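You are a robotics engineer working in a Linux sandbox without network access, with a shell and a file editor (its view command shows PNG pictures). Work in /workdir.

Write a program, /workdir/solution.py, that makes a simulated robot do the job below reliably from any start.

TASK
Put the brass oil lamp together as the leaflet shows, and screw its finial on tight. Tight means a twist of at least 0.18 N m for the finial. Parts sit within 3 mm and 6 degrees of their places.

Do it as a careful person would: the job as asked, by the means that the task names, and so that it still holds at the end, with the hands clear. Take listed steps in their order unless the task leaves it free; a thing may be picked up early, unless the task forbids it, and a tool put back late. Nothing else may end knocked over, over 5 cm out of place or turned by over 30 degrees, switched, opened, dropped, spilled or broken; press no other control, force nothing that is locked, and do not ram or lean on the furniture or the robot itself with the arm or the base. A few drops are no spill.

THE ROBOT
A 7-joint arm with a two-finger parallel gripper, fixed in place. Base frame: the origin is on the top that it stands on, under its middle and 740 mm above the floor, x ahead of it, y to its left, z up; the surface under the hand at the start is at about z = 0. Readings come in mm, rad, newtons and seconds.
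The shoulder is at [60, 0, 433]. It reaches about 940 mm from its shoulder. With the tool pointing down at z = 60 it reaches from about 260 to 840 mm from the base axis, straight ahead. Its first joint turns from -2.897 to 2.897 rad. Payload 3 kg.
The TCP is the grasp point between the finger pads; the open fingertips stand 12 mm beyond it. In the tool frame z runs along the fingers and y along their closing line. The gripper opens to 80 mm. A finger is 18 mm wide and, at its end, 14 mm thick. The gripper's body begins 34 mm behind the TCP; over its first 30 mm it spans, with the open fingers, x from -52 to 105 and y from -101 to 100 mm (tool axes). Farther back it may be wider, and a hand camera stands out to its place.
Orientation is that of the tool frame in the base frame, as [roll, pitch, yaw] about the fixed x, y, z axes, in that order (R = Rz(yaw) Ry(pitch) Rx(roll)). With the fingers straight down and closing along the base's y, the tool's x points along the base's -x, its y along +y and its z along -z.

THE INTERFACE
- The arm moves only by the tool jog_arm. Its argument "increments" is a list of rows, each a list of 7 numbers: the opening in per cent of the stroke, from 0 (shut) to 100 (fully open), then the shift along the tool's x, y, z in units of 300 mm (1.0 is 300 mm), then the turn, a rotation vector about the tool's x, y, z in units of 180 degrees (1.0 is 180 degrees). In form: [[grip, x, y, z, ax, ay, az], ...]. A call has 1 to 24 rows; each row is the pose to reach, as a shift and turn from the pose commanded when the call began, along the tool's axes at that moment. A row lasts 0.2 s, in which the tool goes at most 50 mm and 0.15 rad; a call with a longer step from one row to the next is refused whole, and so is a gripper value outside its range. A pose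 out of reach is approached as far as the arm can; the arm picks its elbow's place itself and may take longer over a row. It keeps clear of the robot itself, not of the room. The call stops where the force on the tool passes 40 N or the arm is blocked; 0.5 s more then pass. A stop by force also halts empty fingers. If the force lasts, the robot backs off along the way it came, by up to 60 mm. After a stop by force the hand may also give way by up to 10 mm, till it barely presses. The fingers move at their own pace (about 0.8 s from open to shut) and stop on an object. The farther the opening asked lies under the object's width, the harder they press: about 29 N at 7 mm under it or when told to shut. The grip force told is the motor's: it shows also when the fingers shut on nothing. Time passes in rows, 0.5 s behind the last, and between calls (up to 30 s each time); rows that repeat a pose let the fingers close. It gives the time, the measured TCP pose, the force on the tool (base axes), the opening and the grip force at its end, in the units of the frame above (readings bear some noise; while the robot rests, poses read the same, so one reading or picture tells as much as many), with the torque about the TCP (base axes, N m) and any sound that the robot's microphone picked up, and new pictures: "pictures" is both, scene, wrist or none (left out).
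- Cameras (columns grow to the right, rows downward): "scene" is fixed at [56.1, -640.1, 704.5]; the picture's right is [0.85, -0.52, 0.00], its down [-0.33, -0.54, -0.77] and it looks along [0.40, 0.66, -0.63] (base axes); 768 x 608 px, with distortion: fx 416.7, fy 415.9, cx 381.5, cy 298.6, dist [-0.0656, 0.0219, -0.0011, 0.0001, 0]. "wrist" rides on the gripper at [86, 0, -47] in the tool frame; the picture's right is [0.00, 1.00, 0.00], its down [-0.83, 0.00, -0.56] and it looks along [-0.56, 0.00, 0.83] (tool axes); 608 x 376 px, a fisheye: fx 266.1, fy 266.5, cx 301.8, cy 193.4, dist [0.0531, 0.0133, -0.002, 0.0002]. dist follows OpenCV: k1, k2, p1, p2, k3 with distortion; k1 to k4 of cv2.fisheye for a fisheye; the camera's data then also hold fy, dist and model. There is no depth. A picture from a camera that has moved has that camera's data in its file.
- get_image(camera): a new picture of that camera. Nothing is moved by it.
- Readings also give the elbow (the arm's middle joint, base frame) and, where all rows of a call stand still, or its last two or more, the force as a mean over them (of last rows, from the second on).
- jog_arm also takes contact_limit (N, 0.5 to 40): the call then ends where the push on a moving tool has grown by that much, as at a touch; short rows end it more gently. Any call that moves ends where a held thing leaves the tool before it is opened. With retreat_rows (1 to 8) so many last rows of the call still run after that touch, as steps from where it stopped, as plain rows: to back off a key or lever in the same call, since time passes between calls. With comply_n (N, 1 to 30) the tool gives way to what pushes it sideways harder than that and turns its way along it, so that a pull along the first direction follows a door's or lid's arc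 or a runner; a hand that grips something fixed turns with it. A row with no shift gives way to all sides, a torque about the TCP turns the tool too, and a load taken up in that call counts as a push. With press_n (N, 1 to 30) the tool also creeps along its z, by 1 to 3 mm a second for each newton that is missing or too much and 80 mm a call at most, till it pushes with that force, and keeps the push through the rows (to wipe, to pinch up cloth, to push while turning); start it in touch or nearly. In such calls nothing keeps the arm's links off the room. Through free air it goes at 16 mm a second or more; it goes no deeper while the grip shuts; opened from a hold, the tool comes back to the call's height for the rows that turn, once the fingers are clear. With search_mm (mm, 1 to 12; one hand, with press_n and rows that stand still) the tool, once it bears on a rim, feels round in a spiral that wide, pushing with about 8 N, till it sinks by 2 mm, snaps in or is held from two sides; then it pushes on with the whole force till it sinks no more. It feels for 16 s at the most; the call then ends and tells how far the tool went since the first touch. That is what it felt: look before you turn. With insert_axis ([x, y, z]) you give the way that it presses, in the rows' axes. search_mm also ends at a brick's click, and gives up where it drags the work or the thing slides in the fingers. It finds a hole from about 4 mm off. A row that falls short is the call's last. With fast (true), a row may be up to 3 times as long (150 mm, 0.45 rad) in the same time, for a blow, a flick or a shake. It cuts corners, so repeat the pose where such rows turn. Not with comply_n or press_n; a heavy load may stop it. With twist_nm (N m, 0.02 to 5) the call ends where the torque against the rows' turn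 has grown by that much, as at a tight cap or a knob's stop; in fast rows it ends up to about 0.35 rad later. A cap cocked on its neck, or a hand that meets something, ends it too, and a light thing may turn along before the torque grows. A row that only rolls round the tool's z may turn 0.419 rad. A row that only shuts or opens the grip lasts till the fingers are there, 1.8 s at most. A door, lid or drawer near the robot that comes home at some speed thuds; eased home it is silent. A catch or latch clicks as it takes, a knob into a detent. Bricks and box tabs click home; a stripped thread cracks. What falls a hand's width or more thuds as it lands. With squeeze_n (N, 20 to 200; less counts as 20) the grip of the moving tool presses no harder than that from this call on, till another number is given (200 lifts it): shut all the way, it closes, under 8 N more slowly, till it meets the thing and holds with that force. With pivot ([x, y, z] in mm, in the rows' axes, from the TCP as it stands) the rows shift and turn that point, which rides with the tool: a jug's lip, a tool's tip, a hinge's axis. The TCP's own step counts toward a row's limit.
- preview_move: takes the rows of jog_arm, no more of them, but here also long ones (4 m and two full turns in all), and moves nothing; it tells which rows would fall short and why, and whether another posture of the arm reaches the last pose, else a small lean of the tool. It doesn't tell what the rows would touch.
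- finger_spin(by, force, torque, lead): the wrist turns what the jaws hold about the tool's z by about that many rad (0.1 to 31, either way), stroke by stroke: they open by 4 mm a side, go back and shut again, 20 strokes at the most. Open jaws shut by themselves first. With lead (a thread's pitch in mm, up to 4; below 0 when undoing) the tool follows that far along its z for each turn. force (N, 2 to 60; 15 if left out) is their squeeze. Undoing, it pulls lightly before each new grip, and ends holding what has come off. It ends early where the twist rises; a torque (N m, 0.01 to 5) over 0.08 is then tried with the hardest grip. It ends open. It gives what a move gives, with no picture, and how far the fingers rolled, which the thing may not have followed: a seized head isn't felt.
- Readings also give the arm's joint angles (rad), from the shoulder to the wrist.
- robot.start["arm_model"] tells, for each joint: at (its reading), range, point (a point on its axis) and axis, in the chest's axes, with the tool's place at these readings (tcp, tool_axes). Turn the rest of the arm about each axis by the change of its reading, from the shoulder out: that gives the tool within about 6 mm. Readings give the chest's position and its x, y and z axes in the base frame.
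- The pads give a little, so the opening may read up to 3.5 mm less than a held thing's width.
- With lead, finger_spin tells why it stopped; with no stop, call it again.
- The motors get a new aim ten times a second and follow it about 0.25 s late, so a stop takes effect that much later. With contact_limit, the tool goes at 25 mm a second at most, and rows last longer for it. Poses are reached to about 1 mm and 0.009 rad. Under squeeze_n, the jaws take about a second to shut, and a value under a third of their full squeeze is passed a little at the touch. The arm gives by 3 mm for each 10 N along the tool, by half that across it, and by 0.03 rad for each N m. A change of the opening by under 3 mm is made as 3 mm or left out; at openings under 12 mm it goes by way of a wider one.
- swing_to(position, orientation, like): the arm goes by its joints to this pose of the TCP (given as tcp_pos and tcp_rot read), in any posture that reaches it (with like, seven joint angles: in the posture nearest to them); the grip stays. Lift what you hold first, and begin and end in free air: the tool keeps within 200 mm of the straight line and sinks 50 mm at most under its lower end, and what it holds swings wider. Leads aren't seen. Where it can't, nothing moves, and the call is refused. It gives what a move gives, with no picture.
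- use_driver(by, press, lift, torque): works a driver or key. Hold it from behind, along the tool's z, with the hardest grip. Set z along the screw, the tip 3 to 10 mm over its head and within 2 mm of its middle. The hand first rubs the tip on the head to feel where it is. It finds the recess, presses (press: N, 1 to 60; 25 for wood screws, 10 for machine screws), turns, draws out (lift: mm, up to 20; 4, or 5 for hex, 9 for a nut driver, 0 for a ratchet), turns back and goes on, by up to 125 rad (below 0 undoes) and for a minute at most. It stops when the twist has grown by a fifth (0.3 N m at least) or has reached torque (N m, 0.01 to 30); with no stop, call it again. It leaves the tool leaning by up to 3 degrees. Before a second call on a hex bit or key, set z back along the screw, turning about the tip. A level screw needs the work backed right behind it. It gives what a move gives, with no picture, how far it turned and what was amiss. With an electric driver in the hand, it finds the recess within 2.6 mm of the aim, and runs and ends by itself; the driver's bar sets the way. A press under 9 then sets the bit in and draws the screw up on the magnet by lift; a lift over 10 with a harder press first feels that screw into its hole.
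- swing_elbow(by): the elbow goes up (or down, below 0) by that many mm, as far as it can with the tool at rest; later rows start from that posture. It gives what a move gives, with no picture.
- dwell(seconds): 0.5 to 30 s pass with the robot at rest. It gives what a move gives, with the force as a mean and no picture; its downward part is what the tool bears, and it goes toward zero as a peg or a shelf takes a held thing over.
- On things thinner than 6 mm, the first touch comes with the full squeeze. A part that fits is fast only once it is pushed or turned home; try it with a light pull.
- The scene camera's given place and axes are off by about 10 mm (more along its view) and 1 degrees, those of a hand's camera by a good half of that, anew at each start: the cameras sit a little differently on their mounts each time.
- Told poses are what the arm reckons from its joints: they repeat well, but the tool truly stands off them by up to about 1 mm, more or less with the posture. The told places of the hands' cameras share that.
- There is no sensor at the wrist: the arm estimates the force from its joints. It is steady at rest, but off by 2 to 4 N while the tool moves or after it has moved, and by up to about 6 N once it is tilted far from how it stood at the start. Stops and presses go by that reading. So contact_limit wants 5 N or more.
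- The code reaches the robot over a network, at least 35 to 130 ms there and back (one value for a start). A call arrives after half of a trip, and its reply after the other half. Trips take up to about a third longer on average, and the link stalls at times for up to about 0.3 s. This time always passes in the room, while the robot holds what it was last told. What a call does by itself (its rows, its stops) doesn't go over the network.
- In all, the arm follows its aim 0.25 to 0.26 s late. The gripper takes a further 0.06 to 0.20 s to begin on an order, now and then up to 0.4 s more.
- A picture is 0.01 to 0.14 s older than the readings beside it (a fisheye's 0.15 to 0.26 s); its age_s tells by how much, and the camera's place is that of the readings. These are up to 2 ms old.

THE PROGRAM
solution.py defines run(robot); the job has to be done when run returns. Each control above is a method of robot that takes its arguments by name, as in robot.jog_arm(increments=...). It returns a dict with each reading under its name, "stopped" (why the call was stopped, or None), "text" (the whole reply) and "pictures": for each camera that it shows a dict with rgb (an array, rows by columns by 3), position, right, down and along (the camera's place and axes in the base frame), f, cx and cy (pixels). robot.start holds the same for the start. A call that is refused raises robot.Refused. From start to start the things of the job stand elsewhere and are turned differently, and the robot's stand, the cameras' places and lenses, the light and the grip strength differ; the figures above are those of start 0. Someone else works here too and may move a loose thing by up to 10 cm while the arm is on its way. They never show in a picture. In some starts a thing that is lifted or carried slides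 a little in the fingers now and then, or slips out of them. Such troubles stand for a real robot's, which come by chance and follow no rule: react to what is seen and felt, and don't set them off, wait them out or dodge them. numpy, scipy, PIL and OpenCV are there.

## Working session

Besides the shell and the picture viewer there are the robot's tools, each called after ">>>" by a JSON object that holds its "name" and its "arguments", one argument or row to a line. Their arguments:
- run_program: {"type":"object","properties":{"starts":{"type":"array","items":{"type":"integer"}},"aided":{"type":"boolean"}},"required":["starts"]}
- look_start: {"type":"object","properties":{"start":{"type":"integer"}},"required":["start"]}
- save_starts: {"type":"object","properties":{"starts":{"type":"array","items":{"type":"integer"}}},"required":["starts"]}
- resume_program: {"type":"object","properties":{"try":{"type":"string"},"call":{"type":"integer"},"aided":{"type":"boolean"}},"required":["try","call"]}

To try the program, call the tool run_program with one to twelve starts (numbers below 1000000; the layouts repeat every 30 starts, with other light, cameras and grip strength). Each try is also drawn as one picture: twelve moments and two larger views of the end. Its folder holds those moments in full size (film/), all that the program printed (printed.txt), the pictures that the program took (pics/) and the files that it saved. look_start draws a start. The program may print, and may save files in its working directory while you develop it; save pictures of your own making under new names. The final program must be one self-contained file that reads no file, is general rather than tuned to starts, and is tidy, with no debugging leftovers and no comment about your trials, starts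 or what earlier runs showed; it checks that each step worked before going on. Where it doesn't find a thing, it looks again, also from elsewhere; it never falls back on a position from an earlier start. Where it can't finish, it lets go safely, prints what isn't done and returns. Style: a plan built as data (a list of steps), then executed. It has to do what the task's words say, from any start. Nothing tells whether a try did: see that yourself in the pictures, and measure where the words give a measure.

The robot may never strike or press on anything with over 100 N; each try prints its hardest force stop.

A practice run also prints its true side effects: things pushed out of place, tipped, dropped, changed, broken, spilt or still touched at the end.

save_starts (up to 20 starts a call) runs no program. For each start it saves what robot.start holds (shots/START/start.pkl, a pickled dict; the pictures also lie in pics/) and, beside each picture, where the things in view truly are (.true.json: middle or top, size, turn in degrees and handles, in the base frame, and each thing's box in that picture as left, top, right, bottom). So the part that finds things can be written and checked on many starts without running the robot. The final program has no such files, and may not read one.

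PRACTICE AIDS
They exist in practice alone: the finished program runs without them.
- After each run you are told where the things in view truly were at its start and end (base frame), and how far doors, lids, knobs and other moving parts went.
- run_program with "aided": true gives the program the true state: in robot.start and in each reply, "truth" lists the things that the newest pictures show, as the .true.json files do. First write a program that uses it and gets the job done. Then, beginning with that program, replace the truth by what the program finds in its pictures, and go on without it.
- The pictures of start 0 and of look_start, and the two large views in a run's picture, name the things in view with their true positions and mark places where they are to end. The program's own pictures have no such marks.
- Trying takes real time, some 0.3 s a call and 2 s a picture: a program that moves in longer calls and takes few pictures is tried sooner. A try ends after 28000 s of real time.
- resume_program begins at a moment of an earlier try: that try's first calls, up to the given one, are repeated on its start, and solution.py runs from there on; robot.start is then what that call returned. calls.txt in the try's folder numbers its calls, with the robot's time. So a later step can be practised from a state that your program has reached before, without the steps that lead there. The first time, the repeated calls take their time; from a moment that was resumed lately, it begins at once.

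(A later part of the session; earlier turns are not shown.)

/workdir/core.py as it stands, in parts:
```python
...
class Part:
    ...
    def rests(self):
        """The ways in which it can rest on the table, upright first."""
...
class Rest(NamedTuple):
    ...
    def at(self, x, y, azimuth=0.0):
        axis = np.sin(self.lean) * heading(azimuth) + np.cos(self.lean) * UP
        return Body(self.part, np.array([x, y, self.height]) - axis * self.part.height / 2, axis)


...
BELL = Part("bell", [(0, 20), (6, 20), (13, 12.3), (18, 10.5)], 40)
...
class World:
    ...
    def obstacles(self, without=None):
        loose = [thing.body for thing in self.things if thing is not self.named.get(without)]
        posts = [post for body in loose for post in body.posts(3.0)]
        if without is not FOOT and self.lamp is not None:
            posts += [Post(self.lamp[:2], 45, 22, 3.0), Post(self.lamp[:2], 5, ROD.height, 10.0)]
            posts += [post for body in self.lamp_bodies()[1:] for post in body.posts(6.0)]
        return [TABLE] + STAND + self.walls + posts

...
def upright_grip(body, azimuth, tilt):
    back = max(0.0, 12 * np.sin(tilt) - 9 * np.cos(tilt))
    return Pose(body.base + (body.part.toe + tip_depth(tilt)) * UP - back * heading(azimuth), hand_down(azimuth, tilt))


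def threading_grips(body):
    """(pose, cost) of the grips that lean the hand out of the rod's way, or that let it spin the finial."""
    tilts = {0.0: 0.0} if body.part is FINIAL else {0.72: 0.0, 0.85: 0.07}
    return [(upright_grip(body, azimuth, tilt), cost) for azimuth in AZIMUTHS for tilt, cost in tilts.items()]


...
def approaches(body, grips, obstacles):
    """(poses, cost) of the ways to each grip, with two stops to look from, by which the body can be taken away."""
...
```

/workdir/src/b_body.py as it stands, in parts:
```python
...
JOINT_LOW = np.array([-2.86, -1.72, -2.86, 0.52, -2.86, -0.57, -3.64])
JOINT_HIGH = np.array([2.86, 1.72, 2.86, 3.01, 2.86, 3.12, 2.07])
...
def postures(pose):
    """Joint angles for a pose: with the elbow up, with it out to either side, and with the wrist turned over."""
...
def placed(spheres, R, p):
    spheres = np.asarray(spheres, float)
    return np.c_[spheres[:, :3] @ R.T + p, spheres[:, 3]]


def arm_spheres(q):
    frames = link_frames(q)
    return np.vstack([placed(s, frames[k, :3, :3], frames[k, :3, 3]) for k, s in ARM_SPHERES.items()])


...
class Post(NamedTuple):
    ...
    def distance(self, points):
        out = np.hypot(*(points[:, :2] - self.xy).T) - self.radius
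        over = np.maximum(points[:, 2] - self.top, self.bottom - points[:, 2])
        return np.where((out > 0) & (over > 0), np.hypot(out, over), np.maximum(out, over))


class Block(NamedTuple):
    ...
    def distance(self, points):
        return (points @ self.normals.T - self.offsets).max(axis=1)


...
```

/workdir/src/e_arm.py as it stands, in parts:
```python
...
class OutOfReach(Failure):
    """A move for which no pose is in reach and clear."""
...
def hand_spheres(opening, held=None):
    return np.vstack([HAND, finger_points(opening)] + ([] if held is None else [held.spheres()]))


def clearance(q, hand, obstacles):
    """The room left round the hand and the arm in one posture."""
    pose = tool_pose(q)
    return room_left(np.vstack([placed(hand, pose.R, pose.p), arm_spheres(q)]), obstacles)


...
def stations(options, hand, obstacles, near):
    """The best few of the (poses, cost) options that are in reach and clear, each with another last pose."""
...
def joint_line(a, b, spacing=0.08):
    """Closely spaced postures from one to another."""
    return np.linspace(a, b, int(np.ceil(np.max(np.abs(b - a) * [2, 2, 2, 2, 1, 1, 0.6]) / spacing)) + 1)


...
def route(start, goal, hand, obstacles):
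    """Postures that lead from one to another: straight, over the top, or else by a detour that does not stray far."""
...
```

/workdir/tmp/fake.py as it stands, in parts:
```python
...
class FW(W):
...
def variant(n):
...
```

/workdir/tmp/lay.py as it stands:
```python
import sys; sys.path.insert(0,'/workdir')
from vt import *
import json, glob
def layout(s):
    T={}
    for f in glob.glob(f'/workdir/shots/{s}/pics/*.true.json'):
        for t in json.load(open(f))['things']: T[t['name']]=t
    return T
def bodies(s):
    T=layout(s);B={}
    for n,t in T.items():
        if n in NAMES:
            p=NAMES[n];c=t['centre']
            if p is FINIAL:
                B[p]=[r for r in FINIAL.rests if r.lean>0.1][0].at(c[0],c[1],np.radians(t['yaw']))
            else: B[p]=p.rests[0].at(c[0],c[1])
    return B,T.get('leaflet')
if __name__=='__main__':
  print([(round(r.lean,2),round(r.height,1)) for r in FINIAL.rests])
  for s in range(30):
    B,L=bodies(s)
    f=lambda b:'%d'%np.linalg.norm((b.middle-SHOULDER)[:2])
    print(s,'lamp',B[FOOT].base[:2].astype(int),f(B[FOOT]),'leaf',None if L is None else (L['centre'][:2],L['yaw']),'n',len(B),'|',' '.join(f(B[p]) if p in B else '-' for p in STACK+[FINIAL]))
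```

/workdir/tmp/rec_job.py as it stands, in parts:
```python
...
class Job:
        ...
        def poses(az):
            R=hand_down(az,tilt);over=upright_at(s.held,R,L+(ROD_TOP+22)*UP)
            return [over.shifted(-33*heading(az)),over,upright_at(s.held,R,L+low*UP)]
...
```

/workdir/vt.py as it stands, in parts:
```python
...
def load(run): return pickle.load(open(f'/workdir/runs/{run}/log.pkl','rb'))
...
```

```bash
cd /workdir && cat src/d_see.py; cat dev_tail.py; cat tmp/fake.py; cat tr.sh; ls runs | tail -30
```

```text
# ---------------------------------------------------------------- reading pictures

TABLE_COLOUR = np.array([0.78, 1.0, 0.87])
EDGE_INSET = 0.2


def sample(image, pixels):
    """Values of a one-channel image between its pixels."""
    return ndimage.map_coordinates(image, [pixels[..., 1], pixels[..., 0]], order=1, mode="nearest")


def is_green(rgb):
    r, g, b = np.moveaxis(rgb, -1, 0)
    return (r < 0.92 * g) & (r > 0.6 * g) & (b > 0.72 * g) & (b < 1.05 * g) & (g > 12)


def circle(centre, axis, radius, count):
    u, v = square_to(axis)
    angles = np.linspace(0, 2 * np.pi, count, endpoint=False)[:, None]
    return centre + radius * (np.cos(angles) * u + np.sin(angles) * v)


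def thinned(points, count):
    return points[::len(points) // count + 1]


class Blob(NamedTuple):
    """A brass patch: points on its outline, and which of them border on the table."""
    edge: np.ndarray
    on_table: np.ndarray


class View:
    """A picture, sorted by colour, and the camera that took it."""

    def __init__(self, picture, tool=None, opening=0.0):
        self.tool, self.opening = tool, opening
        self.camera = Pose(np.array(picture["position"], float),
                           np.column_stack([picture[axis] for axis in ("right", "down", "along")]))
        self.focus = np.array([picture["f"], picture["fy"]])
        self.centre = np.array([picture["cx"], picture["cy"]])
        self.fisheye, self.dist = picture["model"] == "fisheye", picture["dist"]
        self.rgb = picture["rgb"]
        self.size = np.array(self.rgb.shape[1::-1])

        rgb = cv2.GaussianBlur(self.rgb.astype(np.float32), (0, 0), 0.7)
        glare = np.minimum(rgb[..., 0], rgb[..., 1]) > 225
        smooth = cv2.GaussianBlur(rgb, (0, 0), 1.0)
        green = is_green(smooth)
        if green.mean() > 0.03:
            table = np.median(smooth[green], axis=0)
            gain = (TABLE_COLOUR * table[1] / table).astype(np.float32)
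            rgb, smooth = rgb * gain, smooth * gain
        r, g, b = np.moveaxis(rgb, -1, 0)
        yellow = r - 0.9 * b
        purity = yellow / (r + g + b + 12)
        brass = (((purity > 0.16) | (yellow > 60)) & (g > 0.4 * r) & (r > 0.72 * g)
                 & (b < 0.68 * g + 0.2 * (g - 150).clip(0)))
        brass = ndimage.binary_opening(brass, np.ones((2, 2)))
        glare &= ndimage.binary_dilation(brass, iterations=8)
        self.brass = brass | glare
        self.green = is_green(smooth)
        self.light = r + g
        self.paper = ~self.green & (smooth.min(axis=2) > 1.15 * np.median(g[green] if green.any() else g))
        self.blobs = self.trace([np.where(glare, 0.25, purity), np.where(glare, 120, yellow)])

    def mount_at(self, mount):
        self.camera = Pose(self.tool.p + self.tool.R @ mount.p, self.tool.R @ mount.R)

    def project(self, points):
        x, y, z = np.moveaxis((points - self.camera.p) @ self.camera.R, -1, 0)
        k = self.dist
        if self.fisheye:
            radius = np.hypot(x, y) + 1e-9
            angle = np.minimum(np.arctan2(radius, z), 1.8)
            scale = angle * np.polyval([*k[3::-1], 1], angle ** 2) / radius
        else:
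            depth = np.maximum(z, 0.5 * np.hypot(x, y)) + 1e-9
            scale = np.polyval([k[1], k[0], 1], (x * x + y * y) / depth ** 2) / depth
        return np.stack([x * scale, y * scale], axis=-1) * self.focus + self.centre

    def on_level(self, pixels, height):
        """Where the rays through these pixels meet a level plane."""
        flat = (pixels - self.centre) / self.focus
        bent = np.linalg.norm(flat, axis=-1, keepdims=True) + 1e-9
        plain = bent
        for _ in range(6):
            plain = bent / np.polyval([*(self.dist[3::-1] if self.fisheye else self.dist[1::-1]), 1], plain ** 2)
        angle = plain if self.fisheye else np.arctan(plain)
        rays = np.concatenate([flat / bent * np.sin(angle), np.cos(angle)], axis=-1) @ self.camera.R.T
        return self.camera.p + rays * (self.camera.p[2] - height) / np.maximum(-rays[..., 2:], 1e-3)

    def distance_to(self, point):
        return np.linalg.norm(point - self.camera.p)

    def lookup(self, image, pixels):
        """An image's values at the nearest pixels; 0 outside it."""
        column, row = np.moveaxis(np.clip(pixels.round().astype(int), 0, self.size - 1), -1, 0)
        return image[row, column] * np.all((pixels >= 0) & (pixels < self.size), axis=-1)

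    def cover(self, shapes, margin=0):
        """The pixels covered by convex shapes, each given by points in the room."""
        mask = np.zeros(self.size[::-1], np.uint8)
        for points in shapes:
            cv2.fillConvexPoly(mask, cv2.convexHull((16 * self.project(points)).astype(np.int32)), 1, shift=4)
        return cv2.dilate(mask, cv2.getStructuringElement(cv2.MORPH_ELLIPSE, (2 * margin + 1,) * 2)) > 0

    def silhouette(self, bodies, margin=0):
        return self.cover([piece for body in bodies for piece in body.slices()], margin)

    def unhidden(self, bodies=()):
        """The pixels that are taken up neither by the lens's rim, nor the hand, nor these bodies."""
        half = self.opening / 2
        boxes = [box_points((-21, 21), (y, y + 26), (-40, -35)) for y in range(-104, 104, 26)]
        for side in ([1, 1, 1, 1], [1, -1, 1, 1]):
            boxes += [box_points((-10, 10), (half - 1, half + 15), (-8, 13.5)) * side,
                      box_points((-11, 11), (half + 2, half + 28), (-35, -8)) * side]
        mask = np.zeros(self.size[::-1], np.uint8)
        cv2.circle(mask, tuple(int(v) for v in self.centre), 300, 1, -1)
        cv2.rectangle(mask, (0, 0), tuple(int(v) for v in self.size - 1), 0, 6)
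        hand = self.cover(placed(box, self.tool.R, self.tool.p)[:, :3] for box in boxes)
        return (mask > 0) & ~hand & ~self.silhouette(bodies, 3)

    def trace(self, images):
        """The brass patches, their borders moved to where each image is halfway between in and out."""
        blobs, steps = [], np.linspace(-2.4, 2.4, 25)
        for contour in cv2.findContours(self.brass.astype(np.uint8), cv2.RETR_EXTERNAL, cv2.CHAIN_APPROX_NONE)[0]:
            if cv2.contourArea(contour) < 25:
                continue
            edge = contour[:, 0].astype(float)
            tangent = ndimage.gaussian_filter1d(edge, 2.0, axis=0, order=1, mode="wrap")
            outward = unit(np.c_[-tangent[:, 1], tangent[:, 0]] + 1e-9)
            for image in images:
                values = sample(image, edge[:, None] + steps[:, None] * outward[:, None])
                inner, outer = values[:, 1:5].mean(axis=1, keepdims=True), values[:, -3:].mean(axis=1, keepdims=True)
                share = np.clip((values - outer) / np.maximum(inner - outer, 1e-3), 0, 1)
                share[:, :3] = 1
                edge = edge + (0.2 * share.sum(axis=1, keepdims=True) - 2.5) * outward
            on_table = self.lookup(self.green, edge + 3.5 * outward) | self.lookup(self.green, edge + 6 * outward)
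            blobs.append(Blob(edge + EDGE_INSET * outward, on_table))
        return blobs

    def round_spot(self, centre, axis, radius, reach, least=0.15):
        """The pixel at the middle of a small round face or hole, or None if none scores at least this well.

        It is looked for up to reach (mm) from centre, in the plane square to the axis.
        """
        step = 0.2
        line = np.arange(-reach - 2 * radius, reach + 2 * radius, step)
        u, v = square_to(axis)
        plane = centre + line[None, :, None] * u + line[:, None, None] * v
        patch = cv2.remap(np.sqrt(self.rgb.astype(np.float32)), self.project(plane).astype(np.float32), None,
                          cv2.INTER_CUBIC)
        dv, du = np.gradient(cv2.GaussianBlur(patch, (0, 0), 1.0), step, axis=(0, 1))
        grain = np.sum((du + 1j * dv) ** 2, axis=2)
        grain /= np.abs(grain) + 4 * np.sqrt(np.abs(grain)) + 1
        span = np.arange(-int(1.8 * radius / step), int(1.8 * radius / step) + 1) * step
        offsets = span[None, :] + 1j * span[:, None]
        band = np.exp(-0.5 * ((np.abs(offsets) - radius) / 0.45) ** 2)
        ring = band / band.sum() * np.exp(2j * np.angle(offsets))
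        score = cv2.filter2D(grain.real, -1, ring.real) + cv2.filter2D(grain.imag, -1, ring.imag)
        best = np.argmax(np.where(np.hypot(*np.meshgrid(line, line)) <= reach, score, 0))
        self.last_score = score.flat[best]
        if score.flat[best] < least:
            return None
        patches = ndimage.label(score > 0.8 * score.flat[best])[0]
        weights = (patches == patches.flat[best]) * (score - 0.8 * score.flat[best])
        return self.project(np.tensordot(weights / weights.sum(), plane, 2))


def outline_distance(view, body, pixels):
    """How far (in pixels) each pixel lies outside the body's outline in a view; below 0 is inside."""
    rings = view.project(body.rings(40))
    distance = np.full(len(pixels), np.inf)
    for pair in zip(rings, rings[1:]):
        points = np.vstack(pair)
        hull = points[cv2.convexHull(points.astype(np.float32), returnPoints=False)[:, 0]]
        sides = np.diff(hull, axis=0, append=hull[:1])
        normals = sides[:, ::-1] * [1, -1] / (np.hypot(*sides.T)[:, None] + 1e-12)
        distance = np.minimum(distance, (pixels @ normals.T - np.sum(normals * hull, axis=1)).max(axis=1))
    return distance


def settle(misfit, count, rounds=8):
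    """The few numbers that bring misfit(numbers) to 0, with little heed for outliers."""
    numbers = np.zeros(count)
    for k in range(rounds):
        errors = misfit(numbers)
        slopes = np.column_stack([(misfit(numbers + 0.05 * e) - errors) / 0.05 for e in np.eye(count)])
        weighted = slopes.T / (1 + (errors / max(1.0, 6 * 0.5 ** k)) ** 2)
        step = -np.linalg.solve(weighted @ slopes + 0.05 * np.eye(count), weighted @ errors)
        numbers += np.clip(step, -8, 8)
        if k >= 2 and np.abs(step).max() < 0.05:
            break
    return numbers


class Fit(NamedTuple):
    """A body laid over a brass patch; a cost below 0 speaks for it."""
    body: Body
    cost: float


def fit_rest(view, edge, rest):
    """The place and turn in which a part, resting in this way, best explains an outline."""
    turning = 0.1 < rest.lean < 3.0

    def middle_of(pixels):
        return view.on_level((pixels.min(axis=0) + pixels.max(axis=0)) / 2, rest.height)[:2]

    def guess(azimuth):
        seen = middle_of(edge)
        place = 2 * seen - middle_of(view.project(rest.at(*seen, azimuth).points()))
        return np.abs(outline_distance(view, rest.at(*place, azimuth), edge)).mean(), *place, azimuth

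    def fitted(start):
        def body(numbers):
            return rest.at(*(start[:2] + numbers[:2]), start[2] + numbers[2] / 20 if turning else 0.0)

        found = body(settle(lambda numbers: outline_distance(view, body(numbers), edge), 3 if turning else 2))
        misfit = np.log1p((outline_distance(view, found, edge) / 0.8) ** 2).mean()
        return Fit(found, min(misfit + bore_doubt(view, found) + rest.doubt - 1.5, 1.0))

    guesses = np.array(sorted(map(guess, np.arange(12) * np.pi / 6 if turning else [0.0])))
    rough = rest.at(*guesses[0, 1:])
    if guesses[0, 0] > 1.5 + 2.5 * view.focus[0] / view.distance_to(rough.middle):
        return Fit(rough, 1.0)
    return min(map(fitted, guesses[:3, 1:]), key=lambda fit: fit.cost)


def bore_doubt(view, body):
    """From 0, if the bore shows dark on the face that looks at the camera, to 0.8 if it does not."""
    facing = unit(view.camera.p - body.middle) @ body.axis
    if abs(facing) < 0.45 or body.part is FOOT or (body.part is FINIAL and facing > 0):
        return 0.5
    mouth = body.top if facing > 0 else body.base
    inside, around = (sample(view.light, view.project(circle(mouth, body.axis, r, 12))).mean() for r in (1.8, 6.0))
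    return 0.8 * min(inside / around, 1.0)


def edge_near(view, body, unhidden, within):
    """The points between brass and table that lie within some pixels of a body's outline."""
    edge = np.vstack([np.zeros((0, 2))] + [blob.edge[blob.on_table] for blob in view.blobs])
    edge = edge[view.lookup(unhidden & view.silhouette([body], within + 1), edge)]
    return thinned(edge[np.abs(outline_distance(view, body, edge)) < within], 90)


ON_TABLE = (3, 3, 0, 0, 0, 3)
IN_HAND = (3, 1, 3, 0, 0, 0)
ASKEW = (3, 1, 3, 0.5, 1.5, 0)


def fit_close(view, unhidden, body, slack):
    """A body, refined by its outline and bore in a close view; None if the view does not bear it out.

    slack tells how freely six numbers may change: its shifts across and along the fingers' closing line
    and up, its leans about the first two of these, and the pixels by which its outline looks inset.
    """
    bore = None
    if body.part is not FINIAL and unit(view.camera.p - body.top) @ body.axis > 0.6:
        bore = view.round_spot(body.top, body.axis, BORE - 0.1, 8, 0.22)
    slack, numbers = np.array(slack) + 1e-3, np.zeros(6)
    closing = view.tool.R[:, 1]
    ways = np.array([np.cross(closing, UP), closing, UP])

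    def moved(by):
        axis = unit(body.axis + np.cross(by[3:5] @ ways[:2], body.axis) / 40)
        return Body(body.part, body.middle + by[:3] @ ways - axis * body.part.height / 2, axis)

    def misfit(change):
        by = numbers + slack * change
        found = moved(by)
        aside = [] if bore is None else np.tile(view.project(found.top) - bore, 16)
        return np.r_[outline_distance(view, found, edge) + by[5], aside, np.tile(by / slack, 2)]

    for within in (20, 6, 3):
        edge = edge_near(view, moved(numbers), unhidden, within)
        numbers = numbers + slack * settle(misfit, 6)
    errors = misfit(np.zeros(6))[:len(edge)]
    view.dbg = (len(edge), bore is not None, np.abs(errors).mean() if len(edge) else 0)
    return moved(numbers) if np.sum(np.abs(errors) < 1.2) > max(20, 0.6 * len(edge)) else None


def bare_share(view, body, unhidden):
    """The share of a body's place in which the view shows the bare table; 0 if the place is hidden."""
    if view.distance_to(body.middle) > 700:
        return 0.0
    place = view.silhouette([body])
    seen = place & unhidden
    return view.green[seen].mean() if seen.sum() > max(30, 0.25 * place.sum()) else 0.0


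# ================= dev
import pickle, time, sys, traceback
np.set_printoptions(suppress=True, linewidth=200, precision=1)
LOG=[];M=[];T0=time.time();JOB=[None];TR={}
TN={'bell piece':BELL,'vase piece':VASE,'disc piece':DISC,'spool piece':SPOOL,'large oil dish':LARGE_DISH,'ball piece':BALL,'small oil dish':SMALL_DISH,'cone piece':CONE,'finial':FINIAL,'lamp foot':FOOT}
OUT=open('trace.txt','w')
def say(*x):
    r=JOB[0].arm.reply;print('%6.1f'%r['time'],*x,file=OUT,flush=True)
def _stack(): return '>'.join(f.name for f in traceback.extract_stack()[:-2] if hasattr(Job,f.name) and f.name not in('look',))
_call=Arm.call
def call(s,control,**k):
    if time.time()-T0>4500: raise SystemExit('wall time')
    try: r=_call(s,control,**k)
    except Failure as e: say('  ! refused',e);raise
    if 'moment' in r: M.append((r['moment'][2],round(r['finger_force'])))
    for t in r.get('truth') or []:
        if t['name'] in TN: TR[TN[t['name']]]=t
    if r.get('pictures'):
        j=JOB[0];tag=_stack();LOG.append((tag,r,dict(held=None if j.held is None else (j.held.part.name,j.held.base,j.held.axis),lamp=j.world.lamp,mount=tuple(j.world.mount),stacked=[p.name for p in j.world.stacked])));say('  pic',len(LOG)-1,tag,'tcp',np.array(r['tcp_pos']),'gap',r['finger_gap'])
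    if r['stopped'] or r.get('heard') or control=='finger_spin': say('  !',control,_stack(),'tcp',np.array(r['tcp_pos']),'gap',r['finger_gap'],'F',r['contact_force'],(r['stopped'] or '')[:110],r.get('heard') or '',r.get('fingers rolled',''))
    if control in('jog_arm','swing_to','finger_spin') and JOB[0] and JOB[0].world.walls:
        c=room_left(arm_spheres(s.joints),JOB[0].world.obstacles())
        if c<-3: say('  ! arm room %.0f'%c,_stack(),s.joints)
    return r
Arm.call=call
def err(b):
    t=TR.get(b.part);return '' if t is None else 'err %s tilt %s'%(b.middle-t['centre'],t['tilt'])
_fc=fit_close
def fit_close(view,unhidden,body,slack):
    c=_fc(view,unhidden,body,slack)
    if c is None: say('    close',body.part.name,False,'n %d bore %d res %.2f'%view.dbg)
    else: say('    close',body.part.name,'moved',c.middle-body.middle,'lean %.0f'%np.degrees(np.arccos(min(1,c.axis@body.axis))),'n %d bore %d res %.2f'%view.dbg,err(c))
    return c
_he=World.height_error
def he(s,view,part):
    e=_he(s,view,part);say('    height',part.name,e,np.array(view.dbg),TR.get(part,{}).get('centre'));return e
World.height_error=he
def wrapm(name,after=None):
    f=getattr(Job,name)
    def g(s,*a,**k):
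        try: r=f(s,*a,**k)
        except (Failure,GiveUp) as e: say('  X',name,type(e).__name__,e);raise
        if after: say(name,*after(s,r,*a))
        return r
    setattr(Job,name,g)
wrapm('take',lambda s,r,p,g,w:(p.name,g.__name__,s.held is not None,'q',s.arm.joints,'tilt %.2f'%np.arcsin(s.arm.pose.R[2,0]),'gap',s.arm.gap,'N',s.arm.reply['finger_force']))
wrapm('sight',lambda s,r:('lamp',s.world.lamp,(s.world.lamp-TR[FOOT]['centre'])[:2] if TR else '','q',s.arm.joints))
wrapm('enter',lambda s,r:(s.held.carried_by(s.arm.pose).base-s.world.lamp,))
wrapm('sits_at',lambda s,r,p,*a:(p.name,r,'real %.0f'%(time.time()-T0),'q',s.arm.joints))
wrapm('put_down',lambda s,r:([(p.name,t.body.middle,t.body.axis) for p,t in s.world.named.items() if len(s.world.rests[p])>1],))
wrapm('search',lambda s,r,*a:([p.name for p in s.world.named],));wrapm('visit');wrapm('check_hold');wrapm('travel')
_wc=World.calibrate
def wc(s,tips=()):
    r=_wc(s,tips);say('calibrate',s.mount.p-s.told_mount.p,'spread %.2f'%r,'tips',len(tips),'things',len(s.things),'named',len(s.named));return r
World.calibrate=wc
_wr=Arm.wrench
def wr(s,*a,**k):
    def yaw():
        if TR: s.picture()
        return (TR[FINIAL]['yaw'],TR[FOOT]['yaw']) if FINIAL in TR else ''
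    y=yaw();M.clear();r=_wr(s,*a,**k);m=list(M);say('  wrench %s'%r,y,yaw(),m,'q7 %.1f'%s.joints[6]);return r
Arm.wrench=wr
_sw=Arm.swing
def sw(s,q,*a):
    r=_sw(s,q,*a)
    if not r or np.abs(s.joints-q).max()>0.15: say('  ! swing off',r,q,s.joints)
    return r
Arm.swing=sw
_det=detour
def detour(*a):
    r=_det(*a);say('  ! detour',len(r));return r
_re=Arm.reaches
def rea(s,p):
    r=_re(s,p)
    if not r:
        try: t=s.robot.preview_move(increments=s.rows(p))['text']
        except Exception as e: t=str(e)
        say('  ! preview',_stack(),s.joints,t[:300].replace(chr(10),' '))
    return r
Arm.reaches=rea
_init=Job.__init__
def init(s,robot): _init(s,robot);JOB[0]=s
Job.__init__=init
_run=run
def run(robot):
    try: _run(robot)
    finally: pickle.dump(LOG,open('log.pkl','wb'))
"""Kinematic stand-in for the robot, to try the planner on many layouts."""
import sys; sys.path.insert(0,'/workdir'); sys.path.insert(0,'/workdir/tmp')
from reach import *
import time,io,contextlib
np.set_printoptions(precision=2,suppress=True,linewidth=200)
core.fit_close=lambda v,u,b,s:b
class V:
    def __init__(s,w,tool): s.w=w;s.tool=tool;s.camera=Pose(tool.p+tool.R@w.mount.p,None)
    def unhidden(s,*a): return None
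    def round_spot(s,*a): return 1
    def on_level(s,*a): return s.w.lamp.copy()
class FW(W):
    def view(s,pic,tool,o): return V(s,tool)
    def take_in(s,*a): pass
    def height_error(s,*a): return 0
    def is_free(s,spot): return room_left(np.array([[*spot[:2], 30, 50], [*spot[:2], 100, 110]]), s.obstacles()[1:]) >= 0
def loose_ik(pose,q):
    lo,hi=core.JOINT_LOW,core.JOINT_HIGH
    r=solve_joints(pose,q)
    if r is None:
        core.JOINT_LOW,core.JOINT_HIGH=lo-0.05,hi+0.05;r=solve_joints(pose,q);core.JOINT_LOW,core.JOINT_HIGH=lo,hi
    return r
class Rob:
    class Refused(Exception): pass
    def __init__(s,q): s.q=q;s.gap=80;s.start=s.rep();s.swings=0;s.job=None;s.length=0
    def rep(s,stopped=None):
        P=tool_pose(s.q);return {'tcp_pos':P.p,'tcp_rot':Rotation.from_matrix(P.R).as_euler('xyz'),'joint angles':s.q,'finger_gap':s.gap,'stopped':stopped,'moment':[0,0,0.4*(s.gap<30)],'pictures':{'wrist':None}}
    def swing_to(s,position,like,orientation): s.length+=np.abs(s.q-like).max();s.q=np.array(like);s.swings+=1;return s.rep()
    def run(s,rows):
        P=tool_pose(s.q);q=s.q
        for r in rows:
            for T in tool_pose(q).between(Pose(P.p+P.R@np.array(r[1:4])*300,P.R@spin(np.array(r[4:])*np.pi)),30,.2):
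                n=loose_ik(T,q)
                if n is None: return q,False
                q=n
        return q,True
    def preview_move(s,increments): return {'text':'' if s.run(increments)[1] else 'would fall short'}
    def jog_arm(s,increments,pictures=None,twist_nm=None,press_n=None,**k):
        if press_n: increments=[[increments[0][0],0,0,8/300,0,0,0]]
        if twist_nm: return s.rep('torque grew')
        s.q,ok=s.run(increments);g=increments[-1][0]*.8
        if g>0: s.gap=g
        elif s.gap>0 and 'squeeze_n' in k:
            p=s.job.aim;t=s.job.world.named.get(p)
            s.gap=(p.height if t and abs(t.body.axis@tool_pose(s.q).R[:,1])>.7 else p.width)-.6
        return s.rep()
    def finger_spin(s,**k): s.gap=35;return s.rep('twist')
class FJ(Job):
    def __init__(s,w,rob):
        s.arm=Arm(rob);s.world=w;s.bearing=bearing_of(np.mean([t.body.base for t in w.things],axis=0))
        s.held=None;s.way_out=None;s.visited=[];s.last_seen={};s.felt_tight=False;rob.job=s;s.notes=[]
    def take(s,p,g,w): s.aim=p;s.notes.append(p.name[:2]+g.__name__[0]);super().take(p,g,w)
    def release(s):
        b=s.held.carried_by(s.arm.pose);super().release()
        if np.hypot(*(b.base-s.world.lamp)[:2])>20:
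            p=b.part;t=Thing();t.body=p.rests[0].at(*b.middle[:2]) if b.axis[2]>np.cos(p.tipping) else p.rests[1].at(*b.middle[:2],np.arctan2(b.axis[1],b.axis[0]))
            s.world.things.append(t);s.world.named[p]=t
def variant(n):
    B,_=bodies(n%30);leaf=LEAF[n%30]
    if n<30: return B,leaf
    rng=np.random.default_rng(n)
    while True:
        a=rng.uniform(-.3,.3);R=spin([0,0,a]);d=np.r_[rng.uniform(-40,40,2),0];c=B[FOOT].base
        mv=lambda p:(R@(p-c)+c+d)[:2]
        loose=[p for p in B if p is not FOOT];small=[p for p in loose if p.radius<30];to=dict(zip(small,rng.permutation(small)))
        N={p:(FINIAL.rests[1] if p is FINIAL else p.rests[0]).at(*mv(B[to.get(p,p)].middle),rng.uniform(0,6.3)) for p in B}
        L=(mv(np.r_[leaf[0],0]),leaf[1]+np.degrees(a))
        r={p:np.linalg.norm((b.middle-SHOULDER)[:2]) for p,b in N.items()}
        if not 290<r[FOOT]<680 or max(r.values())>840: continue
        if any(STAND[0].distance(np.r_[b.middle[:2],80][None])[0]<max(18,p.radius-5) for p,b in N.items()): continue
        return N,L
DET=[];_d=core.detour
def det(*a):
    try: r=_d(*a);DET.append('+');return r
    except OutOfReach: DET.append('-');raise
core.detour=det
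def trial(n):
    DET.clear()
    B,leaf=variant(n);w=FW(B,leaf);b=bearing_of(w.lamp)
    rob=Rob(core.solve_joints(Pose(SHOULDER+400*heading(b),hand_down(b+np.pi,.25)).at_height(400),[b,0,0,2.2,0,.5,0]));j=FJ(w,rob);t=time.time();res='ok'
    out=io.StringIO()
    with contextlib.redirect_stdout(out):
        for step in PLAN[2:]:
            try: carry_out(j,step)
            except GiveUp: res='FAIL '+step.text;break
    extra=[k for k in j.notes if k[2]!="t"]
    return '%d %s %s swings %d det %s len %.0f %.0fs %s'%(n,res,' '.join(extra),rob.swings,''.join(DET),rob.length,time.time()-t,sorted(set(out.getvalue().splitlines())) or '')
if __name__=='__main__':
    from multiprocessing import Pool
    with Pool(int(__import__("os").environ.get("NP",2))) as P:
        for r in P.imap(trial,map(int,sys.argv[1:])): print(r,flush=True)
# usage: tr.sh run  -> compact trace
grep -v "  pic " /workdir/runs/$1/trace.txt | awk '!/    close/ || /False/ || /lean [1-9]/' | cut -c1-${2:-190}
032_start23
032_start24
032_start25
032_start27
032_start28
032_start29
033_start15
033_start17
033_start18
033_start19
033_start20
033_start22
033_start23
033_start25
033_start26
033_start27
033_start28
033_start6
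034_start120
034_start121
034_start122
034_start123
034_start124
034_start125
034_start127
034_start128
034_start129
034_start131
034_start132
034_start133
```

```bash
cd /workdir && sh tr.sh 034_start122 220 | head -90; cat tmp/reach.py; ls runs/034_start122
```

```text
  11.5 calibrate [-1.8 -2.7  0.5] spread 0.07 tips 0 things 8 named 8
  24.5   ! swing off True [ 1.6 -0.1 -0.6  2.7 -0.5  0.9 -0.5] [ 1.5 -0.1 -0.4  2.7 -0.5  0.9 -0.5]
  25.3 calibrate [-0.6 -3.1 -0.3] spread 0.09 tips 0 things 10 named 10
  25.3 calibrate [ 0.7 -3.6 -0.3] spread 0.11 tips 3 things 10 named 10
  25.3 search ['vase', 'spool', 'finial', 'ball', 'small dish', 'bell', 'large dish', 'cone', 'disc']
  35.5   ! detour 5
  53.4   ! jog_arm thread>fetch>take>leave>move tcp [179.1 163.3  64.7] gap 5.1 F [-1.7, -0.6, -0.9] stopped in row 5: the held thing left the tool; the commanded pose is now the measured one  
  55.0   X check_hold Failure the bell slipped out of the fingers
  55.0   X take Failure the bell slipped out of the fingers
  57.3   ! detour 4
  67.2     height bell None [92.  0.  0.] [173.0, 164.0, 9.0]
  72.3     height bell None [92.  0.  0.] [173.0, 164.0, 9.0]
  72.3 sits_at bell False real 118 q [ 0.2  0.6  0.7  2.5 -1.2  0.7 -3.2]
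  74.4   X travel OutOfReach no clear way leads there
  74.4   X visit OutOfReach no pose for it is in reach and clear
  74.4   X take OutOfReach no pose for it is in reach and clear
  78.2   X visit OutOfReach no pose for it is in reach and clear
  78.2   X take OutOfReach no pose for it is in reach and clear
  80.2   X visit OutOfReach no pose for it is in reach and clear
  80.2   X take OutOfReach no pose for it is in reach and clear
  80.2 sits_at bell False real 137 q [ 0.2  0.6  0.7  2.5 -1.2  0.7 -3.2]
  81.5   X travel OutOfReach no clear way leads there
  81.5   X visit OutOfReach no pose for it is in reach and clear
  81.5   X take OutOfReach no pose for it is in reach and clear
  86.0   X visit OutOfReach no pose for it is in reach and clear
  86.0   X take OutOfReach no pose for it is in reach and clear
  87.7   X visit OutOfReach no pose for it is in reach and clear
  87.7   X take OutOfReach no pose for it is in reach and clear
  87.7 sits_at bell False real 157 q [ 0.2  0.6  0.7  2.5 -1.2  0.7 -3.2]
  88.9   X travel OutOfReach no clear way leads there
  88.9   X visit OutOfReach no pose for it is in reach and clear
  88.9   X take OutOfReach no pose for it is in reach and clear
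  92.5   X visit OutOfReach no pose for it is in reach and clear
  92.5   X take OutOfReach no pose for it is in reach and clear
  94.6   X visit OutOfReach no pose for it is in reach and clear
  94.6   X take OutOfReach no pose for it is in reach and clear
  94.6 sits_at bell False real 168 q [ 0.2  0.6  0.7  2.5 -1.2  0.7 -3.2]
  96.0   X travel OutOfReach no clear way leads there
  96.0   X visit OutOfReach no pose for it is in reach and clear
  96.0   X take OutOfReach no pose for it is in reach and clear
  99.7   X visit OutOfReach no pose for it is in reach and clear
  99.7   X take OutOfReach no pose for it is in reach and clear
 101.4   X visit OutOfReach no pose for it is in reach and clear
 101.4   X take OutOfReach no pose for it is in reach and clear
 101.4 sits_at bell False real 177 q [ 0.2  0.6  0.7  2.5 -1.2  0.7 -3.2]
 102.6   X travel OutOfReach no clear way leads there
 102.6   X visit OutOfReach no pose for it is in reach and clear
 102.6   X take OutOfReach no pose for it is in reach and clear
 106.3   X visit OutOfReach no pose for it is in reach and clear
 106.3   X take OutOfReach no pose for it is in reach and clear
 108.1   X visit OutOfReach no pose for it is in reach and clear
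 108.1   X take OutOfReach no pose for it is in reach and clear
 108.1 sits_at bell False real 184 q [ 0.2  0.6  0.7  2.5 -1.2  0.7 -3.2]
import sys; sys.path.insert(0,'/workdir'); sys.path.insert(0,'/workdir/tmp')
from lay import *
import core
LEAF=pickle.load(open('/workdir/tmp/leaf.pkl','rb'))
for n,w in pickle.load(open('/workdir/tmp/walls.pkl','rb')).items(): LEAF[n]=(*LEAF[n],w)
class W(World):
    def __init__(s,B,leaf):
        s.things=[];s.named={};s.stacked=[];s.walls=[];s.views=[];s.rests={}
        s.lamp=B[FOOT].base
        s.mount=Pose(np.array([86,0,-47.]),np.array([[0,1,0],[-.83,0,-.56],[-.56,0,.83]]).T)
        for p,b in B.items():
            if p is FOOT: continue
            t=Thing();t.body=b;s.things.append(t);s.named[p]=t
        if leaf:
            c,yaw=leaf[:2];facing=np.radians(yaw)-np.pi/2
            e=np.array([*c,0])+96.5*heading(facing)
            w=leaf[2] if len(leaf)>2 else (*(e-225*heading(facing))[:2],facing)
            s.walls=[leaflet_block(e[0],e[1],facing),*wall_blocks(*w)]
def world(s): return W(bodies(s)[0],LEAF.get(s%30))
Q0=np.array([0,0.2,0,2.3,0,0.6,0])
if __name__=='__main__':
  for s in map(int,sys.argv[1:]):
    w=world(s);out=[]
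    for p in STACK+[FINIAL]:
        b=w.named[p].body;hand=hand_spheres(opening_for(p));obs=w.obstacles(p)
        t=stations(approaches(threading_grips(b)),hand,obs,Q0) if p is not FINIAL else []
        m=stations(approaches(moving_grips(b)),hand,obs,Q0) if len(t)<6 else None
        out.append('%s:%d%s'%(p.name[:2],len(t),'' if m is None else '/%d'%len(m)))
        w.remove(p);w.stacked.append(p)
    print(s,'leaf' if w.walls else '    ',' '.join(out),flush=True)
calls.txt
film
film.png
log.pkl
pics
printed.txt
solution.py
trace.txt
```

```bash
cd /workdir && cat > tmp/t122.py <<'EOF'
import sys; sys.path.insert(0,'/workdir'); sys.path.insert(0,'/workdir/tmp')
from fake import *
import pickle
L=pickle.load(open('/workdir/runs/034_start122/log.pkl','rb'))
for tag,r,d in L[:22]: print(tag,np.array(r['tcp_pos']),np.array(r['joint angles']))
B,leaf=variant(2)
for p,b in B.items(): print(p.name,b.middle)
for xy in ((170,165),(173,164),(171,160),(168,170)):
    B[BELL]=BELL.rests[0].at(*xy)
    w=FW(B,leaf)
    b=B[BELL];hand=hand_spheres(BELL.width+BELL.play);obs=w.obstacles(BELL)
    q0=np.array([0.2,0.6,0.7,2.5,-1.2,0.7,-3.2])
    for g in (threading_grips,moving_grips):
        st=stations(approaches(b,g(b),obs),hand,obs,q0)
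        print(xy,g.__name__,len(st))
        for s in st[:10]:
            t=time.time()
            try: n=len(route(q0,s.q,hand,w.obstacles()))
            except OutOfReach: n=None
            print('   ',s.q,'%.2f'%s.cost,s.poses[0].p,'clear %.1f'%clearance(s.q,hand,w.obstacles()),n,'%.1fs'%(time.time()-t))
EOF
OMP_NUM_THREADS=1 python3 tmp/t122.py
```

```text
survey [ 55.5 399.5 399.9] [ 1.6  -0.26 -0.02  2.4  -0.01  1.25  0.01]
survey [313.4 308.3 399.9] [ 0.86 -0.26  0.02  2.4   0.01  1.25 -0.  ]
survey [453.2  72.7 399.6] [ 0.19 -0.26 -0.01  2.4  -0.    1.25  0.  ]
calibrate>look_down_on [341.3 207.5 244.7] [-0.09 -0.06  0.58  2.67  0.54  0.93  0.5 ]
calibrate>look_down_on [328.8 264.4 244.8] [0.75 0.1  0.03 2.44 0.   1.1  0.  ]
calibrate>look_down_on [273.2 272.1 245.2] [ 1.49 -0.07 -0.44  2.68 -0.53  0.93 -0.5 ]
thread>fetch>take [178.6 164.4  65.2] [0.04 0.58 0.47 2.82 0.21 0.44 0.32]
thread>fetch>take [177.5 164.1  56.4] [0.06 0.62 0.45 2.81 0.2  0.41 0.32]
thread>fetch>take [171.  165.5  16.3] [0.13 0.78 0.38 2.74 0.17 0.31 0.31]
is_seated>sits_at [369.5 284.5 100.2] [ 0.73  0.5   0.01  2.36  0.02  0.63 -3.12]
is_seated>sits_at [250.9 309.8 100.3] [ 0.24  0.56  0.72  2.54 -1.21  0.74 -3.18]
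foot [295. 228.  16.]
bell [170. 165.   9.]
vase [303. 551.  15.]
disc [188.  37.   6.]
spool [177. 461.  12.]
large dish [345.  18.  13.]
ball [184. 298.  10.]
small dish [100. 261.  11.]
cone [ 226. -114.    6.]
finial [253.  331.   13.5]
(170, 165) threading_grips 1
    [0.04 0.58 0.48 2.82 0.2  0.44 0.32] 0.47 [179.8 165.   65.7] clear 1.3 None 2.5s
(170, 165) moving_grips 0
(173, 164) threading_grips 1
    [0.04 0.58 0.47 2.81 0.19 0.45 0.32] 0.47 [182.8 164.   65.7] clear 0.9 5 1.0s
(173, 164) moving_grips 0
(171, 160) threading_grips 1
    [0.03 0.58 0.46 2.82 0.19 0.44 0.31] 0.48 [180.8 160.   65.7] clear 3.7 None 2.0s
(171, 160) moving_grips 0
(168, 170) threading_grips 0
(168, 170) moving_grips 0
```

View /workdir/runs/034_start122/film.png

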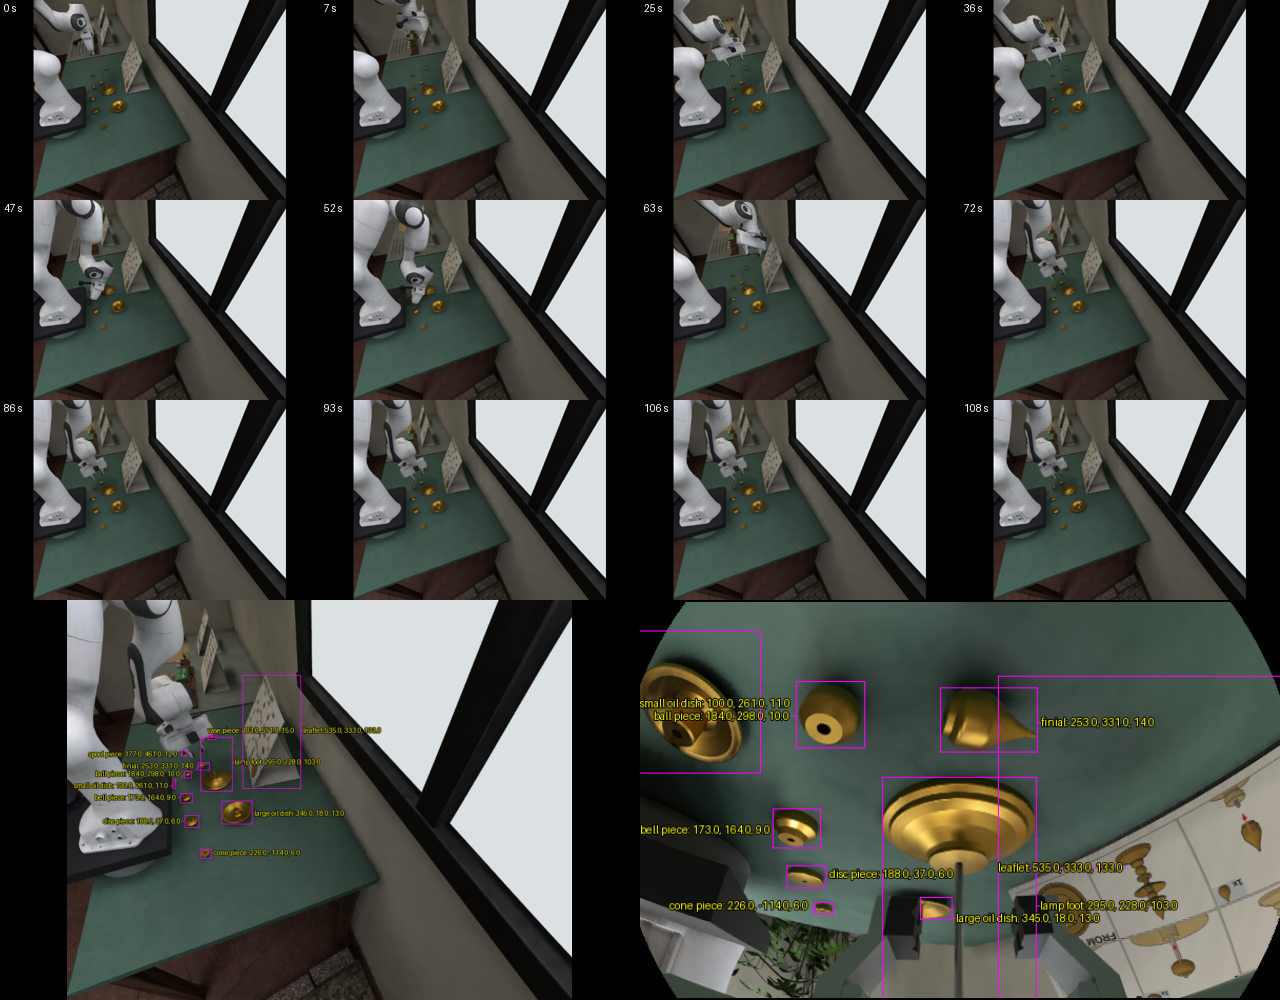

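```bash
cd /workdir && cat > tmp/t122b.py <<'EOF'
import sys; sys.path.insert(0,'/workdir'); sys.path.insert(0,'/workdir/tmp')
from fake import *
B,leaf=variant(2)
xy=(168,170)
B[BELL]=BELL.rests[0].at(*xy)
w=FW(B,leaf)
b=B[BELL];hand=hand_spheres(BELL.width+BELL.play);obs=w.obstacles(BELL)
def worst(sp):
    v=[(o.distance(sp[:,:3])-sp[:,3]).min()-o.margin for o in obs];k=int(np.argmin(v));return v[k],k
for k,o in enumerate(obs): print(k,o if isinstance(o,Post) else 'block')
for tilt in (-0.45,0,0.3,0.45,0.6,0.72,0.85,0.93):
    out=[]
    for az in range(0,360,5):
        g=upright_grip(b,np.radians(az),tilt)
        h,k=worst(placed(hand,g.R,g.p))
        if h<-8: continue
        qs=[worst(arm_spheres(q)) for q in postures(g)]
        out.append('%d:h%.0f(%d)%s'%(az,h,k,' '.join('a%.0f(%d)'%q for q in qs) or 'noik'))
    print(tilt,' | '.join(out))
EOF
OMP_NUM_THREADS=1 python3 tmp/t122b.py
```

```text
0 block
1 block
2 Post(xy=(0, 0), radius=95, top=70, margin=5.0, bottom=-50.0)
3 Post(xy=array([60.,  0.]), radius=72, top=300, margin=10.0, bottom=100)
4 Post(xy=(0, 0), radius=105, top=190, margin=10.0, bottom=100)
5 Post(xy=array([60.,  0.]), radius=105, top=480, margin=10.0, bottom=300)
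6 Post(xy=(-165, 185), radius=45, top=2000, margin=25.0, bottom=-50.0)
7 block
8 block
9 block
10 Post(xy=array([303., 551.]), radius=np.float64(18.000000000000053), top=np.float64(11.5), margin=3.0, bottom=np.float64(0.0))
11 Post(xy=array([303., 551.]), radius=np.float64(14.000000000000044), top=np.float64(30.0), margin=3.0, bottom=np.float64(11.5))
12 Post(xy=array([188.,  37.]), radius=np.float64(23.000000000000007), top=np.float64(6.5), margin=3.0, bottom=np.float64(0.0))
13 Post(xy=array([188.,  37.]), radius=np.float64(17.000000000000007), top=np.float64(12.0), margin=3.0, bottom=np.float64(6.5))
14 Post(xy=array([177., 461.]), radius=np.float64(12.000000000000028), top=np.float64(24.0), margin=3.0, bottom=np.float64(0.0))
15 Post(xy=array([345.,  18.]), radius=np.float64(52.00000000000002), top=np.float64(15.0), margin=3.0, bottom=np.float64(0.0))
16 Post(xy=array([345.,  18.]), radius=np.float64(14.000000000000018), top=np.float64(26.0), margin=3.0, bottom=np.float64(15.0))
17 Post(xy=array([184., 298.]), radius=np.float64(15.000000000000007), top=np.float64(11.5), margin=3.0, bottom=np.float64(0.0))
18 Post(xy=array([184., 298.]), radius=np.float64(12.800000000000015), top=np.float64(20.0), margin=3.0, bottom=np.float64(11.5))
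19 Post(xy=array([100., 261.]), radius=np.float64(36.00000000000001), top=np.float64(10.5), margin=3.0, bottom=np.float64(0.0))
20 Post(xy=array([100., 261.]), radius=np.float64(14.000000000000018), top=np.float64(22.0), margin=3.0, bottom=np.float64(10.5))
21 Post(xy=array([ 226., -114.]), radius=np.float64(15.000000000000007), top=np.float64(12.0), margin=3.0, bottom=np.float64(0.0))
22 Post(xy=array([253., 331.]), radius=np.float64(24.15547590339129), top=np.float64(23.705133444326506), margin=3.0, bottom=np.float64(0.03467093319086523))
23 Post(xy=array([253., 331.]), radius=np.float64(19.17273416925002), top=np.float64(26.965329066809133), margin=3.0, bottom=np.float64(23.705133444326506))
24 Post(xy=array([295., 228.]), radius=45, top=22, margin=3.0, bottom=-50.0)
25 Post(xy=array([295., 228.]), radius=5, top=np.float64(207.0), margin=10.0, bottom=-50.0)
26 Post(xy=array([295., 228.]), radius=np.float64(60.00000000000003), top=np.float64(11.3), margin=6.0, bottom=np.float64(0.0))
27 Post(xy=array([295., 228.]), radius=np.float64(23.00000000000002), top=np.float64(32.0), margin=6.0, bottom=np.float64(11.3))
-0.45 
0 
0.3 
0.45 165:h-7(1)a23(5) a-9(25) a35(5) a-59(25) a20(25) | 170:h-6(1)a27(5) a-0(25) a8(3) a-56(25) a10(25) | 175:h-6(1)a31(5) a9(25) a11(3) a-50(25) a1(25) | 180:h-6(1)a34(5) a12(25) a15(5) a-43(25) a-9(25) | 185:h-6(1)a34(25) a12(25) a15(5) a-37(25) a-19(25)
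0.6 160:h-8(1)a37(5) a-44(25) a-53(25) a31(5) | 165:h-6(1)a40(5) a-33(25) a14(5) a-46(25) a30(25) | 170:h1(0)a35(25) a-22(25) a19(5) a-34(25) a19(25) | 175:h1(0)a27(25) a-15(25) a23(5) a-37(25) a8(25) | 180:h-4(25)a18(25) a-10(25) a27(5) a-43(25) a-3(25)
0.72 165:h-5(25)a16(25) a-48(25) a29(5) a-5(25) a29(16) | 170:h1(0)a13(25) a-45(25) a29(5) | 175:h1(0)a12(25) a-39(25) a30(5) | 180:h-4(25)a7(25) a-30(25) a30(5) | 230:h-6(1)a-5(25) a20(25) a-34(25)
0.85 170:h-6(25)a-17(25) a-66(25) a29(5) | 175:h0(26)a-20(25) a-63(25) a29(5) | 180:h-4(25)a-20(25) a-51(25) a29(5)
0.93 150:h-5(25)a11(25) a-11(25) a31(5) | 175:h-3(25)a-37(25) a-60(25) a29(5) | 180:h-5(26)a-39(25) a-54(25) a26(25) | 260:h-7(1)a34(1) a-56(6) a15(25)
```

```bash
cd /workdir && cp -r src tmp/src_v5 && cat > tmp/t122c.py <<'EOF'
import sys; sys.path.insert(0,'/workdir'); sys.path.insert(0,'/workdir/tmp')
from fake import *
from itertools import takewhile
def mk(sig,near,n,seed):
    def detour(start, goal, is_free):
        def furthest(a, b):
            return [a, *takewhile(is_free, joint_line(a, b)[1:])][-1]
        chance = np.random.default_rng(seed)
        trees = [[[start]], [[goal]]]
        for it in range(n):
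            if chance.random()<near:
                aim=chance.normal(trees[0][chance.integers(len(trees[0]))][-1],sig)
            else: aim = chance.normal(start + chance.random() * (goal - start), 0.5)
            aim=np.clip(aim, JOINT_LOW + 0.1, JOINT_HIGH - 0.1)
            for tree in trees:
                branch = min(tree, key=lambda branch: np.linalg.norm(branch[-1] - aim))
                aim = furthest(branch[-1], aim)
                tree.append(branch + [aim])
            if np.allclose(trees[0][-1][-1], aim):
                IT.append(it);return [start,goal]
            trees.reverse()
        IT.append(None)
        raise OutOfReach("no clear way leads there")
    return detour
B,leaf=variant(2)
for sig,near in ((0,0),(0.15,0.5),(0.3,0.5),(0.08,0.5)):
  IT=[];t=time.time()
  for xy in ((170,165),(173,164),(171,160)):
    B[BELL]=BELL.rests[0].at(*xy)
    w=FW(B,leaf)
    b=B[BELL];hand=hand_spheres(BELL.width+BELL.play);obs=w.obstacles(BELL)
    q0=np.array([0.2,0.6,0.7,2.5,-1.2,0.7,-3.2])
    s=stations(approaches(b,threading_grips(b),obs),hand,obs,q0)[0]
    for seed in range(4):
        core.detour=mk(sig,near,1000,seed)
        try: route(q0,s.q,hand,w.obstacles())
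        except OutOfReach: pass
  print(sig,near,IT,'%.0fs'%(time.time()-t),flush=True)
EOF
OMP_NUM_THREADS=1 python3 tmp/t122c.py
```

```text
0 0 [153, 410, 313, 441, 196, 324, 283, 999, 448, 410, 260, 973] 36s
0.15 0.5 [522, 873, 695, 675, 786, None, 200, 694, 169, 944, 588, 565] 57s
0.3 0.5 [403, 873, 818, 541, 740, 217, 241, 520, 522, 910, 765, 274] 44s
0.08 0.5 [None, None, None, 734, 118, None, 185, 574, 151, 726, 500, 619] 51s
```

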